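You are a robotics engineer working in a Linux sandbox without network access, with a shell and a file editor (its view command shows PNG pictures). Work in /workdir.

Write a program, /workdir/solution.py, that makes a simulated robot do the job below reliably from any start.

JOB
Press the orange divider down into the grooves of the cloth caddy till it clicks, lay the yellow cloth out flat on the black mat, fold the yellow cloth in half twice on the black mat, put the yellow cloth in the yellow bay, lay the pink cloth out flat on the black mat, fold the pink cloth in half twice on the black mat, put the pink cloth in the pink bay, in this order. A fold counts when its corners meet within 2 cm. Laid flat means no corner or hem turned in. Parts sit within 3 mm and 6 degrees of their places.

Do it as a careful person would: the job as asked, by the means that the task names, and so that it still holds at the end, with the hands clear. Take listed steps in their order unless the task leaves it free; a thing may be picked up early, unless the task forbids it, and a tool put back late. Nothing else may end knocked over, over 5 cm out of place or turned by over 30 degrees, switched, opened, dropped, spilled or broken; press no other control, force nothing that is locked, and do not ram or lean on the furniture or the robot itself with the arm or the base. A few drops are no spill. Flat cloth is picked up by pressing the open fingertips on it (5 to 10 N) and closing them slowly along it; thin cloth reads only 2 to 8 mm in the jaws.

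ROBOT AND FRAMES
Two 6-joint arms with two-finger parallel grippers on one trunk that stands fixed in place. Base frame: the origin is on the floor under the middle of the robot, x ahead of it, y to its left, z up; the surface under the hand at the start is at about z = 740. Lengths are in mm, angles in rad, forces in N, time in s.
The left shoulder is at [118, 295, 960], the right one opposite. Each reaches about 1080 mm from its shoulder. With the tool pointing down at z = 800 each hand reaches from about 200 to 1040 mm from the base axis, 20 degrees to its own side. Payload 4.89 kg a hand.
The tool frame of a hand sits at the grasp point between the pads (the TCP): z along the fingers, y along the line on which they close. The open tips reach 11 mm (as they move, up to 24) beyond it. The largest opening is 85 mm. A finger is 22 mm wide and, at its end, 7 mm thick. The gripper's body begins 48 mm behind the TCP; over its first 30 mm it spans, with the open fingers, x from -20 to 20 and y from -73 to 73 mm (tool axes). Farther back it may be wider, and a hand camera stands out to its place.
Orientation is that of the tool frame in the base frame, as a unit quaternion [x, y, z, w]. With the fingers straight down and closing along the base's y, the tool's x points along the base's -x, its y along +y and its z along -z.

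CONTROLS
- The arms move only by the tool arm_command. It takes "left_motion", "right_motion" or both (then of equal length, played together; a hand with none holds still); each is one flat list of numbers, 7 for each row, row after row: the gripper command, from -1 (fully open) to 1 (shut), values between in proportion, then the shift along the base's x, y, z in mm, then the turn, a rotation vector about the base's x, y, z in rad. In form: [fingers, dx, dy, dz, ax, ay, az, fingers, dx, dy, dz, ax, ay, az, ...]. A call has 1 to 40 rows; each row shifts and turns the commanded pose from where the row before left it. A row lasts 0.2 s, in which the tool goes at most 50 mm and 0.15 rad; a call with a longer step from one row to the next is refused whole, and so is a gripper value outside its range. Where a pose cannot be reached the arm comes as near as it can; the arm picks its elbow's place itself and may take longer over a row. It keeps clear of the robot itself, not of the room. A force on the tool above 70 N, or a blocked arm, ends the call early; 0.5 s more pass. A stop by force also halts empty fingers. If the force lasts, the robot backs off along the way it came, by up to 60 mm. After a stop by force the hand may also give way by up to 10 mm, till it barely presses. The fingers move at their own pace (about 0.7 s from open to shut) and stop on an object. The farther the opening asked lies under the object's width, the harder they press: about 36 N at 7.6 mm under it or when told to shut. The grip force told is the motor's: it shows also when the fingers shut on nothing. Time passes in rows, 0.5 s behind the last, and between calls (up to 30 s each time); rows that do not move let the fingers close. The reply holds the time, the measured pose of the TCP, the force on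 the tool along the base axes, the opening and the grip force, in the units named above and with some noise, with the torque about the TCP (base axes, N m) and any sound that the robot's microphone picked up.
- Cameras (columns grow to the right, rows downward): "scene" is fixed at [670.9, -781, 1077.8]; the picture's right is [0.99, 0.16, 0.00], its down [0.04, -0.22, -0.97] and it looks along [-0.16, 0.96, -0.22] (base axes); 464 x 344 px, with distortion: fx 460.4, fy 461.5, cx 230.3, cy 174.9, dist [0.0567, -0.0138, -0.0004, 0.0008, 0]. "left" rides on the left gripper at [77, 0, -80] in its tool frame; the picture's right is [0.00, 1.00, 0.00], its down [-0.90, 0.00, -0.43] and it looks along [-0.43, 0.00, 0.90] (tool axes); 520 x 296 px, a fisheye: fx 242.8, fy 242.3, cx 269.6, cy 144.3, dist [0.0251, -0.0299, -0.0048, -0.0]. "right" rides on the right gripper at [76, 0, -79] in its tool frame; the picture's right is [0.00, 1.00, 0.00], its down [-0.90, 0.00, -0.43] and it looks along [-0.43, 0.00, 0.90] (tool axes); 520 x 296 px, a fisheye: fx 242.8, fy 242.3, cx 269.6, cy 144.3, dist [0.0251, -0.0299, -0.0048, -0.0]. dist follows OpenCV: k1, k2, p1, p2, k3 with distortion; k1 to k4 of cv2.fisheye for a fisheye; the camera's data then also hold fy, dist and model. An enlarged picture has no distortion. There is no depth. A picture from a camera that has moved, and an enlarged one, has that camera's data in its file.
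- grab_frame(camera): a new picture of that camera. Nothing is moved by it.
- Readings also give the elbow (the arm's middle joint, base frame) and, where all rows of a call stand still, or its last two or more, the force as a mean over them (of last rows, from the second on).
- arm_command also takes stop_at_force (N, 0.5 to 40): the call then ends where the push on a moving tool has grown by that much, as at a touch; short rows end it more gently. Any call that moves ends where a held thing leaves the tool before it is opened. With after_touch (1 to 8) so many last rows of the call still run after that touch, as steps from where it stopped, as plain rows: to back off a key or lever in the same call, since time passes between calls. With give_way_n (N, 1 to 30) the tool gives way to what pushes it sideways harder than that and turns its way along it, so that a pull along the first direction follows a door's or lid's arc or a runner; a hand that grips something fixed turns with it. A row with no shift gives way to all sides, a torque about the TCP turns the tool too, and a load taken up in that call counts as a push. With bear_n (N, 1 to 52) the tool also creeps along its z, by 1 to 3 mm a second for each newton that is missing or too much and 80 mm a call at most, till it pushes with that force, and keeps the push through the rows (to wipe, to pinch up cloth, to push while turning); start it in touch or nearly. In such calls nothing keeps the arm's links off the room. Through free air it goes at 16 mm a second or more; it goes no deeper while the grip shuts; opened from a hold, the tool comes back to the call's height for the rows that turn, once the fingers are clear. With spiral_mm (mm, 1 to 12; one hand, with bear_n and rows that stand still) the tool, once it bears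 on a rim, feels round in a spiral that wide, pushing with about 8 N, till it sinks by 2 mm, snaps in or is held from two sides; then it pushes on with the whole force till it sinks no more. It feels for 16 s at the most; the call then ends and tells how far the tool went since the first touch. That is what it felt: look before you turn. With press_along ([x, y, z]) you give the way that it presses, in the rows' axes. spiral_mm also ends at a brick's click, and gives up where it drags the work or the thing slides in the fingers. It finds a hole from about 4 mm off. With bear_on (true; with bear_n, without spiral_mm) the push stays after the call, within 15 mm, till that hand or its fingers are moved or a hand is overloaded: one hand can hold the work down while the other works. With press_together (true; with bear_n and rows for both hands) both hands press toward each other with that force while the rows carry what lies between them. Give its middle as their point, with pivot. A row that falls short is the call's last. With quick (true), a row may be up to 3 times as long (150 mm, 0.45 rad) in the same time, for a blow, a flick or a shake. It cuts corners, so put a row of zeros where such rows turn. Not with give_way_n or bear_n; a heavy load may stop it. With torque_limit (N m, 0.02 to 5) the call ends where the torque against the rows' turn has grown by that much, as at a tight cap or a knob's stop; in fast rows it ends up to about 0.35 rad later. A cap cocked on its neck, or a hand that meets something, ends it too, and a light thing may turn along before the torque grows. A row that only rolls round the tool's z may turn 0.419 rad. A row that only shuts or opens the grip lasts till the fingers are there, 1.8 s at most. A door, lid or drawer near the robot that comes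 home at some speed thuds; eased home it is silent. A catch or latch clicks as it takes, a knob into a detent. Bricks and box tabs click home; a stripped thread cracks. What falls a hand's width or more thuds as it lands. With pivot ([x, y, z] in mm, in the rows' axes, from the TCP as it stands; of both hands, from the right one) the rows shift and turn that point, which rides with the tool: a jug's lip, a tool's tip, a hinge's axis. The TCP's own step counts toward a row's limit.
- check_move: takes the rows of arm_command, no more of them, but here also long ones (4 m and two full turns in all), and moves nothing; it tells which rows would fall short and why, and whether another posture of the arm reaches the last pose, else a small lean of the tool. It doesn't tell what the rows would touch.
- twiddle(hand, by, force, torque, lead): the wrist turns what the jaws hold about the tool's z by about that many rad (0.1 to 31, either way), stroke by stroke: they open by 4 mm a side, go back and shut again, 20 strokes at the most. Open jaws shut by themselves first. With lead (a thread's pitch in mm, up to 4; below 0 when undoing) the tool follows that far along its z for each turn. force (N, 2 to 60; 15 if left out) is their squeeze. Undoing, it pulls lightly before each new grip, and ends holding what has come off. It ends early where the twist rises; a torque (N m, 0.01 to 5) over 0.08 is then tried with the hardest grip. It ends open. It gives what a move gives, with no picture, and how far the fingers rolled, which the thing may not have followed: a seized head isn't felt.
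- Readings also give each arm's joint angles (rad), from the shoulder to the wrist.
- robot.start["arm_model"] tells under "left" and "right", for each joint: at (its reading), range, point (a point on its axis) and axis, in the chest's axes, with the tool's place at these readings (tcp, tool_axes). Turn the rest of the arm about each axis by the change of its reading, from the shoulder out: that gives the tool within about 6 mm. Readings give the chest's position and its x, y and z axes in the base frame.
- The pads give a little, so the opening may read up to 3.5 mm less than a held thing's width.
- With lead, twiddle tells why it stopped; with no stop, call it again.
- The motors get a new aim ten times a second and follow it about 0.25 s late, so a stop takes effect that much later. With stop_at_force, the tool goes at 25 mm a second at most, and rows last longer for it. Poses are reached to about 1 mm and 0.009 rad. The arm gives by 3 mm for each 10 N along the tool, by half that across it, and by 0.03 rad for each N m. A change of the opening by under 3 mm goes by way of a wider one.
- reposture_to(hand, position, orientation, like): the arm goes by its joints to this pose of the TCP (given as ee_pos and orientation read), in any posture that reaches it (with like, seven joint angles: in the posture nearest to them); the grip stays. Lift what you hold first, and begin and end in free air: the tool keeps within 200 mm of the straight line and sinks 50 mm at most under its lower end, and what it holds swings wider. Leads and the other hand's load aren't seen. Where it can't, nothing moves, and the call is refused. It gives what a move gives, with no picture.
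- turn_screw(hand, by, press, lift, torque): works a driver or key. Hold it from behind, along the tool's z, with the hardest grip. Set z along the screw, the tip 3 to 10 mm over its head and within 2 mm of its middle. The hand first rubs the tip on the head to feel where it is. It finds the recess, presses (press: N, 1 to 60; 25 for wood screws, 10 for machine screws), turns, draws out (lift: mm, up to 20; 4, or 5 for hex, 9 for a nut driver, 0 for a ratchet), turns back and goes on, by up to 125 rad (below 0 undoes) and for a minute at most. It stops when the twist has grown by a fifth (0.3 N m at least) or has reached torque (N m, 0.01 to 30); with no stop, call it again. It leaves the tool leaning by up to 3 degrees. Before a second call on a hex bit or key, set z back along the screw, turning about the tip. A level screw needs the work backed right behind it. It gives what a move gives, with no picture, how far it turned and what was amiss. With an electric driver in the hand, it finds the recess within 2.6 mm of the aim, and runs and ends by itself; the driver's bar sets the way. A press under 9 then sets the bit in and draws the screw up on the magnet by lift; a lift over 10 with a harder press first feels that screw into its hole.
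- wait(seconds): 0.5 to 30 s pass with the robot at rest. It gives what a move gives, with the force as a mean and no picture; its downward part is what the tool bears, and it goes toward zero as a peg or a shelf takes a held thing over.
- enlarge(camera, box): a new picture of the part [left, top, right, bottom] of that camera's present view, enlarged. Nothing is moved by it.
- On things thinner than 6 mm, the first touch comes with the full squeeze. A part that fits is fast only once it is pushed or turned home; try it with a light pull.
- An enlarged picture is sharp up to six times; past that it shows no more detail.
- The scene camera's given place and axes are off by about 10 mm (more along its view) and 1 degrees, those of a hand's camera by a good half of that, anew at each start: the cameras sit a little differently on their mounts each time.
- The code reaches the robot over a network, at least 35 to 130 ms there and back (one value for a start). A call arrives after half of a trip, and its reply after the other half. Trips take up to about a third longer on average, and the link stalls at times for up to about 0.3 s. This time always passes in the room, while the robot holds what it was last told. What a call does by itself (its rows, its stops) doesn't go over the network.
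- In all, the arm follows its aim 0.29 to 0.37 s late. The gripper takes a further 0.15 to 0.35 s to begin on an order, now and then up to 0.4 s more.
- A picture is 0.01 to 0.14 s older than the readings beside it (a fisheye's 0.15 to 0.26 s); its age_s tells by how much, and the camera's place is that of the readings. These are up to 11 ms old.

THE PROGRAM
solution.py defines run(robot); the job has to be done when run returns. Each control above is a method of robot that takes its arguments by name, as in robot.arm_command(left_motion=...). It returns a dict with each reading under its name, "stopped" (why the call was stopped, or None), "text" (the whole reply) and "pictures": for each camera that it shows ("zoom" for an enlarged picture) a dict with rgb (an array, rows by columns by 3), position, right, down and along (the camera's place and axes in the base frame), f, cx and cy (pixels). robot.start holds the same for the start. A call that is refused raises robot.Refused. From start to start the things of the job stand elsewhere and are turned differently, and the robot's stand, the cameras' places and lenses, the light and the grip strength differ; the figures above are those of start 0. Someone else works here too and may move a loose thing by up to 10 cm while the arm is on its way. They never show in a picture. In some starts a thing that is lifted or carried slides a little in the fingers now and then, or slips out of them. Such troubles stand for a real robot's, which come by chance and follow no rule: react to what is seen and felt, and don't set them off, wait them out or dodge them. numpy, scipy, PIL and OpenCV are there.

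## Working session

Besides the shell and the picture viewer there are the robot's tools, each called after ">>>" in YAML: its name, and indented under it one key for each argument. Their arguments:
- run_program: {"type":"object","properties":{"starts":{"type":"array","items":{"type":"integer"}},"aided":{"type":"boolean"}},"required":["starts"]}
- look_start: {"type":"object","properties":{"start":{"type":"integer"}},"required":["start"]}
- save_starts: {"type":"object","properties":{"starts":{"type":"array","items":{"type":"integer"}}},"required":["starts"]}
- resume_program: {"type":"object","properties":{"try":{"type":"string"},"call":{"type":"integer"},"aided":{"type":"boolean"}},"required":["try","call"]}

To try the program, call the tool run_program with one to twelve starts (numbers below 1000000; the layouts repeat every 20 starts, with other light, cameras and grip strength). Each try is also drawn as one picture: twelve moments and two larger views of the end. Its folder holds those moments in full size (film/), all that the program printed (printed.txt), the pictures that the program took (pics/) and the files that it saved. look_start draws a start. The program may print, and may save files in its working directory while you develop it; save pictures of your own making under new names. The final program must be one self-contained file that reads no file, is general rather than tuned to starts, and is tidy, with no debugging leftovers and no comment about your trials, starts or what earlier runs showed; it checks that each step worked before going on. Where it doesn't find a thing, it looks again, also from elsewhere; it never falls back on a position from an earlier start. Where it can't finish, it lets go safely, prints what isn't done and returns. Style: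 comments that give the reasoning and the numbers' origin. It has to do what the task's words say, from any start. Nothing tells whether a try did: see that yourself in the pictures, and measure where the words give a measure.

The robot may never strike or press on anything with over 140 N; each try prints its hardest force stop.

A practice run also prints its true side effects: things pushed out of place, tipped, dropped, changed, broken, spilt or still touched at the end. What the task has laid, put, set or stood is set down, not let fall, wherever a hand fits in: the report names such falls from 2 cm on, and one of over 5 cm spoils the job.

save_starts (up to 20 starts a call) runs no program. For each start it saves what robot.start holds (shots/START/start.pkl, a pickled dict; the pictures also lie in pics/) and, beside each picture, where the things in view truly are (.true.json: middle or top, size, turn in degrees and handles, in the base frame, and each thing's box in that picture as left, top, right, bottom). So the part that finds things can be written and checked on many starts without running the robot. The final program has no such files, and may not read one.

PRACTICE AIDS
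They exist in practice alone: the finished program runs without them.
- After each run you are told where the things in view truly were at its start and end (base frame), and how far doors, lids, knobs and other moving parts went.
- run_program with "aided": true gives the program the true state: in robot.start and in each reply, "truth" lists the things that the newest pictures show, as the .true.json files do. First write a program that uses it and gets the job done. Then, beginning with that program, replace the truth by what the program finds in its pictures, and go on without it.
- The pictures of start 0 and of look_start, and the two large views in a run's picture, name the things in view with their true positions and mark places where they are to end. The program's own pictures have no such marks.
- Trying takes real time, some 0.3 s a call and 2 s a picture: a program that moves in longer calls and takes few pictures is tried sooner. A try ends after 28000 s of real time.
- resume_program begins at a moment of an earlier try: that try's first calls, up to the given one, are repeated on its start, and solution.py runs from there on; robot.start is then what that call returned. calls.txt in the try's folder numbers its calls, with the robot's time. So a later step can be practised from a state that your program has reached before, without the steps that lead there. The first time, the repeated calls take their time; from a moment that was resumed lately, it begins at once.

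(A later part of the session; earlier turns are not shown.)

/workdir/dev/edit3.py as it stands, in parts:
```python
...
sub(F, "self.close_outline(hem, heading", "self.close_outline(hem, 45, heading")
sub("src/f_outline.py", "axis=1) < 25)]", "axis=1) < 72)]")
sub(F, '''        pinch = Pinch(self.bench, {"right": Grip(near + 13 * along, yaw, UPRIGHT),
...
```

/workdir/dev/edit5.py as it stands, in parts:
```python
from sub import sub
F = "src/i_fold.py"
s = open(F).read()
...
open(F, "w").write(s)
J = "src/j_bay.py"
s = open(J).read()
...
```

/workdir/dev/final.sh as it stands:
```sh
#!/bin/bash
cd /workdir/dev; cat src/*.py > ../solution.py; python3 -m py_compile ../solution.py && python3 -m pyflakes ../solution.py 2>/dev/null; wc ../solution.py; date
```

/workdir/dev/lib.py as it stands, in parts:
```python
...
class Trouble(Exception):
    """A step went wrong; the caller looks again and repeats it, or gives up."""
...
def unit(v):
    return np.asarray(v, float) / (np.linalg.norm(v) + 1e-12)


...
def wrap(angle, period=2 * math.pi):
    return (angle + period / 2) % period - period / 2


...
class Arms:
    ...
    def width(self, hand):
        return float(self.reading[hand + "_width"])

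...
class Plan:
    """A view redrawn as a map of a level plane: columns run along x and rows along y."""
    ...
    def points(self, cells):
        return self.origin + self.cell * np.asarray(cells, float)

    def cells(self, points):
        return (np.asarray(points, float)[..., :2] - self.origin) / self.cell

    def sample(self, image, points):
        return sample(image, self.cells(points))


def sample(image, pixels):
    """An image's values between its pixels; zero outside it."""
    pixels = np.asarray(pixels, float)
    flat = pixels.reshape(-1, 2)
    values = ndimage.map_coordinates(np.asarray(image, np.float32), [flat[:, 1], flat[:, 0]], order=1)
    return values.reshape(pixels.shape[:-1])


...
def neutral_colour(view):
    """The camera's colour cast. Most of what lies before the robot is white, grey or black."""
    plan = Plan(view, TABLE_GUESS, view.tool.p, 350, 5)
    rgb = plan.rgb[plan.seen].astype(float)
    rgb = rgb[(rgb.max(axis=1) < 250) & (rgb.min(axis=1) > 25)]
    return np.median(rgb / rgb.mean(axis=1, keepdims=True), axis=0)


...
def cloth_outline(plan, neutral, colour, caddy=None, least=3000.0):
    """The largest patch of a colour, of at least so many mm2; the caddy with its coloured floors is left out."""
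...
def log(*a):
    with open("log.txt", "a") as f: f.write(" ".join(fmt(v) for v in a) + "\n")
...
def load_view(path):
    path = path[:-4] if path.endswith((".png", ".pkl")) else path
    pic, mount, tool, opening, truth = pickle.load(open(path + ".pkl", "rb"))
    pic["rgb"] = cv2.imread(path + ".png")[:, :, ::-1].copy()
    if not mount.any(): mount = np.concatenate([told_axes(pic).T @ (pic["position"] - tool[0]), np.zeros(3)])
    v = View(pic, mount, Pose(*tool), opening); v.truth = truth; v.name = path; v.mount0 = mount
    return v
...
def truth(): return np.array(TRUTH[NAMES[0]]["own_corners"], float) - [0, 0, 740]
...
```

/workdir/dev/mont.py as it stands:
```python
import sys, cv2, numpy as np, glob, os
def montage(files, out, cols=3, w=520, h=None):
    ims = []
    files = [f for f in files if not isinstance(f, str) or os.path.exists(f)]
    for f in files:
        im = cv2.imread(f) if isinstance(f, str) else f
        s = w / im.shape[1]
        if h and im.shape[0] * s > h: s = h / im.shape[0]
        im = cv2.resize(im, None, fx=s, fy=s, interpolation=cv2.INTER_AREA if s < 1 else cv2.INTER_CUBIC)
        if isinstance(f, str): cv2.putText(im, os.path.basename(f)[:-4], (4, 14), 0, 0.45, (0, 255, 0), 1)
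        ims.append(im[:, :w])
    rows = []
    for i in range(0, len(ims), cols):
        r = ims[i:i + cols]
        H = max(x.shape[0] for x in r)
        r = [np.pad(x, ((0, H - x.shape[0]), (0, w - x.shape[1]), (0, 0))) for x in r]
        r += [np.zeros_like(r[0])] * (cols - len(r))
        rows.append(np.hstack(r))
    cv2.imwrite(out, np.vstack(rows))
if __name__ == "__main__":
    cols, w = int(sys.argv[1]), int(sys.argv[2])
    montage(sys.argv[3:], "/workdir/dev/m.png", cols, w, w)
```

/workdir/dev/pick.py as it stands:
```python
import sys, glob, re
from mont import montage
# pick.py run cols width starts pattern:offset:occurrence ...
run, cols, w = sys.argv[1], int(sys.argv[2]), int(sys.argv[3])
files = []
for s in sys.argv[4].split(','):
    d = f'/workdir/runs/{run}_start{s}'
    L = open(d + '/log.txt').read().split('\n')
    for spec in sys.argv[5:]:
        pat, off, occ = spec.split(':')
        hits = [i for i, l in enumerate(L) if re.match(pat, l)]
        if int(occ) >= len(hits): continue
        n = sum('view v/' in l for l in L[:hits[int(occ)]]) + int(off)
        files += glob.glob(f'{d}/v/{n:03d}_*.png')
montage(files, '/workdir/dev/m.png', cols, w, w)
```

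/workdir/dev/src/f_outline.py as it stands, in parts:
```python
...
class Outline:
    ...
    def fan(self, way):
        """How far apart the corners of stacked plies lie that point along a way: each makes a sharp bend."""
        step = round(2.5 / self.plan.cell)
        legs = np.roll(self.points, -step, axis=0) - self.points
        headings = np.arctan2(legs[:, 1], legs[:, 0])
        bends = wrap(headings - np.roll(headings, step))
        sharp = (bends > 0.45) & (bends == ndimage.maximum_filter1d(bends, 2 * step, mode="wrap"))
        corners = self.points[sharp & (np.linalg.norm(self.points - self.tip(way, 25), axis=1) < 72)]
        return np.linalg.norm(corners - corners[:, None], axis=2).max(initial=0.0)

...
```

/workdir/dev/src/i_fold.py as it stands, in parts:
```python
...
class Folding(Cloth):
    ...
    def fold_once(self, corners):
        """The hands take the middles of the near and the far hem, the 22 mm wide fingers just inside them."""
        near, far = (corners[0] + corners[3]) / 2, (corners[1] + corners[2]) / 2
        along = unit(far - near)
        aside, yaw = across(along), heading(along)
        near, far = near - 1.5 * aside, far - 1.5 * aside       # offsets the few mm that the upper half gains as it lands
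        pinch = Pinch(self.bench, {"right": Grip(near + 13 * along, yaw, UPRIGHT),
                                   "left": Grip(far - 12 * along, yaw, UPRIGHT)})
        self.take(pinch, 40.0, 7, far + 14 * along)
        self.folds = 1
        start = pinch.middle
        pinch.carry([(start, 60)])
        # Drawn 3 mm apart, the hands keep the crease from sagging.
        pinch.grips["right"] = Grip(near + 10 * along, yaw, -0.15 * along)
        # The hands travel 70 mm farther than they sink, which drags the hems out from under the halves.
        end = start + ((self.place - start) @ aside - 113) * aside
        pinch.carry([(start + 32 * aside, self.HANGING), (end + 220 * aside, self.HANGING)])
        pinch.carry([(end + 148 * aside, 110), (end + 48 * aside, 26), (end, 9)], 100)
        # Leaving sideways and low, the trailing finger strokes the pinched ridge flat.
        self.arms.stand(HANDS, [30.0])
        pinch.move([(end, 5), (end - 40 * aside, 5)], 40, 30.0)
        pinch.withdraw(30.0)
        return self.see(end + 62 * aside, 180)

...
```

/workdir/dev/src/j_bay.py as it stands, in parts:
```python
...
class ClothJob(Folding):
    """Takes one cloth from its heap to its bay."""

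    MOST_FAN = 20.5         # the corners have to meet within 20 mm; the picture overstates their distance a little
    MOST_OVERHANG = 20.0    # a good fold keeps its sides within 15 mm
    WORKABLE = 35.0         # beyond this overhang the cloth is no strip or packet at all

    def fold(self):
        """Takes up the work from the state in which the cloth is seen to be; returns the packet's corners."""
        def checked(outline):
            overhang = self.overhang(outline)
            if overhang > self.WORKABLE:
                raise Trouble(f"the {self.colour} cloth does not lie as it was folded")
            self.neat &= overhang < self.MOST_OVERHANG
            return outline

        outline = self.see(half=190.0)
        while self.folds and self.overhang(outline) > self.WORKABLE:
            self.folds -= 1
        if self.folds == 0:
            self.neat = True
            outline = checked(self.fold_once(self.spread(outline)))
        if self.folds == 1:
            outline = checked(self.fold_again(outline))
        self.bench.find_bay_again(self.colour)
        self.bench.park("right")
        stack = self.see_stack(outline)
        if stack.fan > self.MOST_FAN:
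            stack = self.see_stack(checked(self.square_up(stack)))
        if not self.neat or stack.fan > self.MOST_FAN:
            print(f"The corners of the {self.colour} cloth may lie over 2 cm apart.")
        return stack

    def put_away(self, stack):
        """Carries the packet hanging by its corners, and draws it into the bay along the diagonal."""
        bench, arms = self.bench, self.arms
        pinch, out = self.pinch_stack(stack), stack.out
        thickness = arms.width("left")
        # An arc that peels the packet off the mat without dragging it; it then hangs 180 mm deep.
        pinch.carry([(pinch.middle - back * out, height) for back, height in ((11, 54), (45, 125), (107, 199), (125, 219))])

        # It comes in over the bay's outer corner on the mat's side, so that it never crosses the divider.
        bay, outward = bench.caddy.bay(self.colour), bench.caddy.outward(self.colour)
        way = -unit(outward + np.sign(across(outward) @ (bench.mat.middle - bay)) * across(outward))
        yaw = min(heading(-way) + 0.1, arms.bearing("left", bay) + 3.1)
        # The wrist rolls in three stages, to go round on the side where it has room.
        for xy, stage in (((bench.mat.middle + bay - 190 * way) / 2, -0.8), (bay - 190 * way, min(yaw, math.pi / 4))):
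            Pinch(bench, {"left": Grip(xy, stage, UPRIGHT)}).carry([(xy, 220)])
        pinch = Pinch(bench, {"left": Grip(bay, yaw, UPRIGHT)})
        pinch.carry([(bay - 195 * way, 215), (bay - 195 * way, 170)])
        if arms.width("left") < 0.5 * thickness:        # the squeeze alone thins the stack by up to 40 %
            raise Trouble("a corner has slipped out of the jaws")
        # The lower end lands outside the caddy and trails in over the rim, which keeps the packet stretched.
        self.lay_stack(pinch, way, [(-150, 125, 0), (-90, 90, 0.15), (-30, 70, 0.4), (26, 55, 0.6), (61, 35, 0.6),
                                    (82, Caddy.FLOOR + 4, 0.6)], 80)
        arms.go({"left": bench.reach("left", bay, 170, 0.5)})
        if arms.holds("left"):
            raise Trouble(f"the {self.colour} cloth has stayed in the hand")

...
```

```bash
cd /workdir/dev; python3 pick.py 049 4 330 528,529,520,527 "RESULT fan:0:1" "RESULT fan:0:2" ; grep -E "RESULT fan" ../runs/049_start{528,529,520,527}/log.txt | tr '\n' ' '; ls t4*.py; cat t47.py | head -40
```

```text
../runs/049_start528/log.txt:RESULT fan 8 ../runs/049_start528/log.txt:RESULT fan 20 ../runs/049_start528/log.txt:RESULT fan 62 ../runs/049_start529/log.txt:RESULT fan 23 ../runs/049_start529/log.txt:RESULT fan 69 ../runs/049_start529/log.txt:RESULT fan 7 ../runs/049_start520/log.txt:RESULT fan 20 ../runs/049_start520/log.txt:RESULT fan 20 ../runs/049_start520/log.txt:RESULT fan 25 ../runs/049_start520/log.txt:RESULT fan 12 ../runs/049_start527/log.txt:RESULT fan 22 ../runs/049_start527/log.txt:RESULT fan 14 ../runs/049_start527/log.txt:RESULT fan 15 t4.py
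t40.py
t41.py
t42.py
t43.py
t44.py
t45.py
t46.py
t47.py
from lib import *
import lib, glob, sys
lib.log = lambda *a: None
R = {}
for d in sorted(glob.glob('/workdir/runs/04[23478]*') + glob.glob('/workdir/runs/037*') + glob.glob('/workdir/runs/040*')):
    P = sorted(glob.glob(d + '/v/*_l.pkl'))[:9]
    if not P: continue
    n = neutral_colour(load_view(P[0]))
    for p in P[6:]:
        v = load_view(p); t = v.truth.get('handled divider')
        if t and t['centre'][2] > 830 and v.picture.get('model') != 'fisheye':
            pose = Pose(np.array(t['centre']) - [0, 0, 44], turn(math.radians(t['yaw']) * UP))
            for sat in (0.5, 0.35):
                COLOURS['orange'] = (13, 29, sat)
                f, miss = fit_divider([v], n, lambda x: Pose(placed(pose, [x[0], 0, x[1]]), pose.R @ turn([0, x[2], 0])), [0., 0, 0])
                R.setdefault(sat, []).append([miss, *(f.p - pose.p)[1:], abs(math.degrees(math.asin(f.R[2, 0]))) - abs(t.get('tilt') or 0)])
            break
for sat, A in R.items():
    A = np.array(A); print(sat, len(A), A.mean(0).round(2), A.std(0).round(2), np.abs(A).max(0).round(2))
d = '/workdir/runs/048_start503/v/'; n = neutral_colour(load_view(d + '002_r'))
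for ks in ((15, 16), (19, 20)): print(fit_divider([load_view(d + f'{k:03d}_r') for k in ks], n, lambda x: Pose(at_height(x, 744), turn(x[2] * UP)), [820, -190, .2]))
```

View /workdir/dev/m.png

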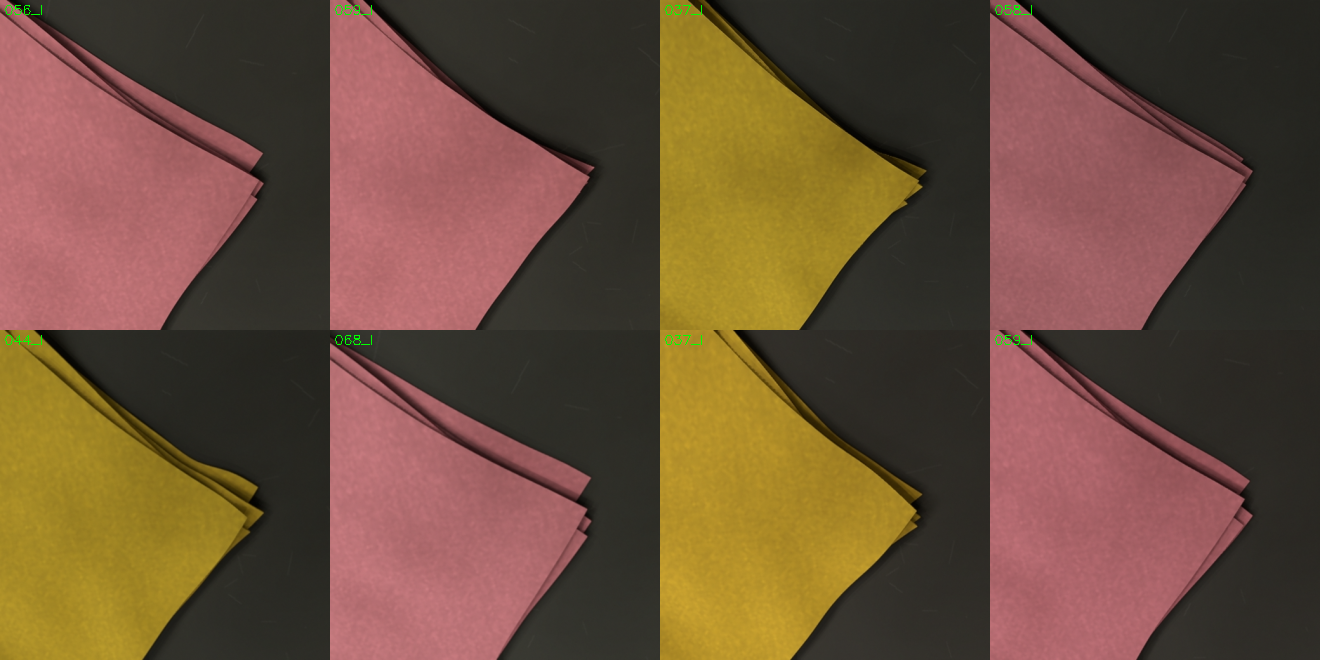

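```bash
cd /workdir/dev; cat src/*.py dbg.py > lib.py; cat > t52.py <<'E'
from lib import *
import lib, glob, sys
lib.log = lambda *a: None
for s,k,col in ((528,59,'pink'),(529,37,'yellow')):
    d=f'/workdir/runs/049_start{s}/v/'
    n=neutral_colour(load_view(d+'001_l')); v=load_view(d+f'{k:03d}_l')
    T=np.array(v.truth[col+' cloth']['own_corners']); out=unit(T.mean(0)[:2]-np.array(v.truth[col+' cloth']['centre'][:2]))
    o=cloth_outline(Plan(v,741,T.mean(0)[:2]-38*out,55,0.25),n,col,None,150)
    step=10; legs=np.roll(o.points,-step,0)-o.points; h=np.arctan2(legs[:,1],legs[:,0]); b=wrap(h-np.roll(h,step))
    sharp=(b>0.45)&(b==ndimage.maximum_filter1d(b,2*step,mode='wrap'))
    inner=ndimage.binary_erosion(o.plan.seen,iterations=8)
    tip=o.tip(out,25)
    print(s,[(int(np.linalg.norm(p-tip)),round(float(o.plan.sample(inner,p)),1)) for p in o.points[sharp]])
E
python3 t52.py
```

```text
528 [(82, 0.0), (3, 1.0), (4, 1.0), (64, 1.0), (64, 1.0), (72, 1.0), (72, 1.0), (87, 0.0), (120, 0.0)]
529 [(81, 0.0), (13, 1.0), (2, 1.0), (5, 1.0), (17, 1.0), (17, 1.0), (17, 1.0), (70, 1.0), (70, 1.0), (70, 1.0), (89, 0.0), (120, 0.0)]
```

```bash
cd /workdir/dev; cat >> t52.py <<'E'
    im=o.plan.rgb[:,:,::-1].copy()
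    for c in o.plan.cells(o.points).round().astype(int): im[c[1],c[0]]=(0,255,0)
    for c in o.plan.cells(o.points[sharp]).round().astype(int): cv2.circle(im,tuple(map(int,c)),5,(255,0,0),1)
    cv2.imwrite(f'/tmp/f{s}.png',im)
E
python3 t52.py >/dev/null; python3 mont.py 2 441 /tmp/f528.png /tmp/f529.png
```

```text
(no output)
```

View /workdir/dev/m.png

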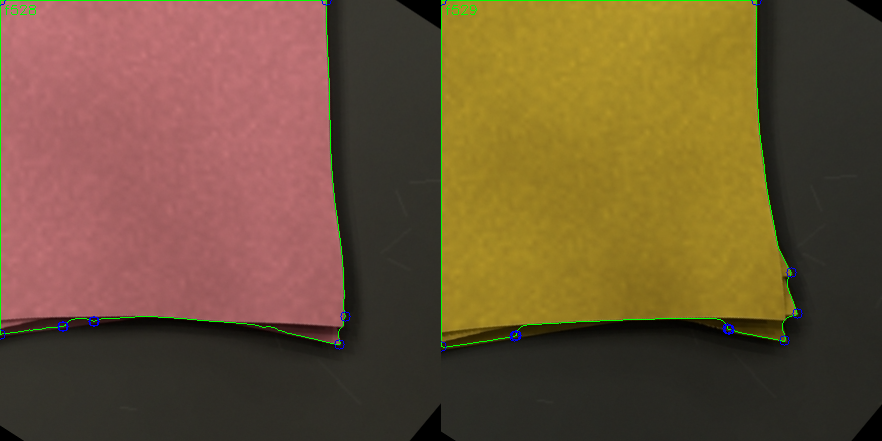

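```bash
cd /workdir/dev; cat > t53.py <<'E'
import glob,re,sys,ast
import numpy as np
np.set_printoptions(precision=1,suppress=True,linewidth=200)
R=[];N=[]
for run in sys.argv[1:]:
  for d in sorted(glob.glob(f'/workdir/runs/{run}_*')):
    try: L=open(d+'/log.txt').read().split('\n')
    except: continue
    F=None
    for i,l in enumerate(L):
        m = re.match(r'\s+TRUE (\w+) cloth (\[\[.*?\]\])', l)
        if m: T=np.array(ast.literal_eval(m[2]),float); col=m[1]
        if l.startswith('RESULT flat'): F=T; G=None
        if l.startswith('PINCH') and F is not None and G is None:
            p=re.findall(r'p=(\[.*?\])',L[i-2])
            if len(p)==2: G=np.array([ast.literal_eval(x) for x in p]); W=l.split()[1:]
        if l.startswith('RESULT f1') and F is not None and G is not None:
            R.append([G[1,1]-(F[0,1]+F[1,1])/2, G[1,1]-F[1,1]-150, G[0,1]-(F[2,1]+F[3,1])/2,*T[:,1],T[0,1]-T[1,1],T[3,1]-T[2,1],*map(float,W)]); N.append((run,d.split('start')[1],col[0]))
A=np.array(R); print(len(A)); print('med',np.median(A,0)); print('sd',A.std(0))
for k in np.argsort(A[:,1])[:12]: print(N[k],A[k])
print()
for k in np.argsort(A[:,1])[-5:]: print(N[k],A[k])
print()
for k in np.where((np.abs(A[:,7]-7)>4)|(np.abs(A[:,8]-1)>5))[0]: print(N[k],A[k])
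E
python3 t53.py 040 041 042 043 044 045 047 048 049
```

```text
80
med [ -0.6  -2.8  -1.2 320.  313.  315.  316.5   7.    1.    2.8   2.7]
sd [1.5 1.8 1.3 5.6 6.  7.1 8.  2.9 2.7 0.6 0.5]
('049', '528', 'y') [ -3.8  -7.3  -2.2 321.  314.  311.  312.    7.    1.    3.2   2.9]
('049', '520', 'p') [ -4.6  -6.6  -0.7 319.  313.  315.  317.    6.    2.    3.2   3.6]
('047', '489', 'y') [ -3.5  -6.    0.2 317.  310.  315.  319.    7.    4.    2.8   3. ]
('047', '480', 'y') [ -1.3  -5.8  -1.8 316.  309.  315.  318.    7.    3.    2.2   2.5]
('049', '531', 'y') [ -1.6  -5.6  -2.8 314.  306.  317.  320.    8.    3.    3.4   2.7]
('047', '491', 'p') [ -2.9  -5.4  -1.7 322.  315.  315.  317.    7.    2.    2.9   2.7]
('049', '521', 'y') [ -1.7  -5.2  -2.9 316.  285.  313.  317.   31.    4.    2.3   2.1]
('048', '507', 'y') [ -1.5  -5.    0.5 318.  311.  317.  318.    7.    1.    2.9   3.3]
('049', '527', 'y') [ -1.   -5.   -2.4 318.  309.  317.  317.    9.    0.    2.3   2. ]
('049', '525', 'p') [ -3.5  -5.   -1.3 314.  308.  295.  295.    6.    0.    3.    2.8]
('048', '510', 'y') [ -0.9  -4.9   0.2 295.  290.  321.  325.    5.    4.    2.9   2.4]
('049', '526', 'y') [ -1.4  -4.9  -0.3 316.  308.  319.  320.    8.    1.    2.5   2.4]

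('041', '325', 'y') [  2.1   0.6  -1.7 320.  313.  320.  321.    7.    1.    2.9   2.9]
('047', '487', 'p') [  2.2   0.7  -3.8 320.  313.  311.  312.    7.    1.    2.3   2. ]
('048', '508', 'y') [  0.8   0.8  -2.4 322.  315.  310.  312.    7.    2.    2.7   2.7]
('047', '485', 'y') [  0.9   0.9  -0.7 322.  315.  313.  316.    7.    3.    2.9   2.3]
('041', '322', 'y') [  3.    2.    0.5 322.  314.  309.  313.    8.    4.    2.3   4.6]

('041', '329', 'y') [ -0.7  -0.7   1.8 321.  313.  301.  282.    8.  -19.    2.5   2. ]
('049', '521', 'y') [ -1.7  -5.2  -2.9 316.  285.  313.  317.   31.    4.    2.3   2.1]
```

```bash
cd /workdir/dev; python3 pick.py 049 1 400 525 "RESULT f1:0:1"; cp m.png /tmp/a.png; python3 pick.py 048 1 400 510 "RESULT f1:0:0"; cp m.png /tmp/b.png; python3 pick.py 041 1 400 329 "RESULT f1:0:0"; cp m.png /tmp/c.png; python3 mont.py 3 400 /tmp/a.png /tmp/b.png /tmp/c.png; for f in 049_start525 048_start510 041_start329; do grep -B2 "RESULT f1" ../runs/$f/log.txt | grep TRUE | cut -c1-130; done
```

```text
      TRUE yellow cloth [[544, 319, 749], [546, 312, 741], [849, 315, 741], [847, 317, 742]] top 753 open 0.52 {'centre': [700.0, 
      TRUE pink cloth [[550, 314, 743], [552, 308, 741], [854, 295, 741], [853, 295, 743]] top 753 open 0.52 {'centre': [702.0, 23
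      TRUE yellow cloth [[538, 295, 748], [543, 290, 741], [844, 321, 741], [840, 325, 742]] top 753 open 0.52 {'centre': [702.0, 
      TRUE pink cloth [[532, 287, 743], [537, 284, 741], [838, 318, 741], [833, 320, 743]] top 754 open 0.52 {'centre': [697.0, 23
      TRUE yellow cloth [[563, 321, 746], [558, 313, 741], [860, 301, 741], [864, 282, 741]] top 755 open 0.53 {'centre': [711.0, 
```

View /workdir/dev/m.png

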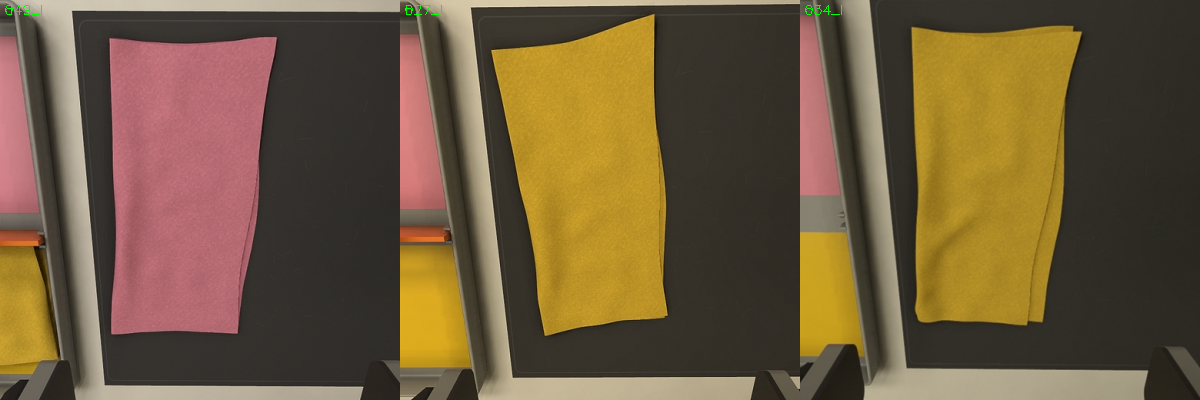

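```bash
cd /workdir/dev; cat sub.py; python3 - <<'E'
def sub(f, old, new):
    s=open(f).read(); assert s.count(old)==1,(f,old); open(f,'w').write(s.replace(old,new))
sub('src/i_fold.py','        near, far = near - 1.5 * aside, far - 1.5 * aside       # offsets the few mm that the upper half gains as it lands\n','')
sub('src/f_outline.py','''        corners = self.points[sharp & (np.linalg.norm(self.points - self.tip(way, 25), axis=1) < 72)]
''','''        # Farther back, a bend is more likely the place where a lower ply dips into shadow.
        corners = self.points[sharp & (np.linalg.norm(self.points - self.tip(way, 25), axis=1) < 50)]
''')
sub('src/j_bay.py','''        thickness = arms.width("left")
''','')
sub('src/j_bay.py','''        if arms.width("left") < 0.5 * thickness:        # the squeeze alone thins the stack by up to 40 %
            raise Trouble("a corner has slipped out of the jaws")
''','')
sub('src/j_bay.py','''    MOST_FAN = 20.5         # the corners have to meet within 20 mm; the picture overstates their distance a little
''','''    MOST_FAN = 20.0         # from the task's words; the close-up measures it to about 1 mm
''')
sub('src/j_bay.py','''        if stack.fan > self.MOST_FAN:
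            stack =''','''        if stack.fan > self.MOST_FAN - 1:
            stack =''')
sub('src/j_bay.py','or stack.fan > self.MOST_FAN:','or stack.fan > self.MOST_FAN + 1:')
E
./final.sh
```

```text
def sub(path, old, new):
    s = open(path).read(); assert s.count(old) == 1, (path, old, s.count(old)); open(path, 'w').write(s.replace(old, new))
 1445  8625 73679 ../solution.py
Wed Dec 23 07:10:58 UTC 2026
```

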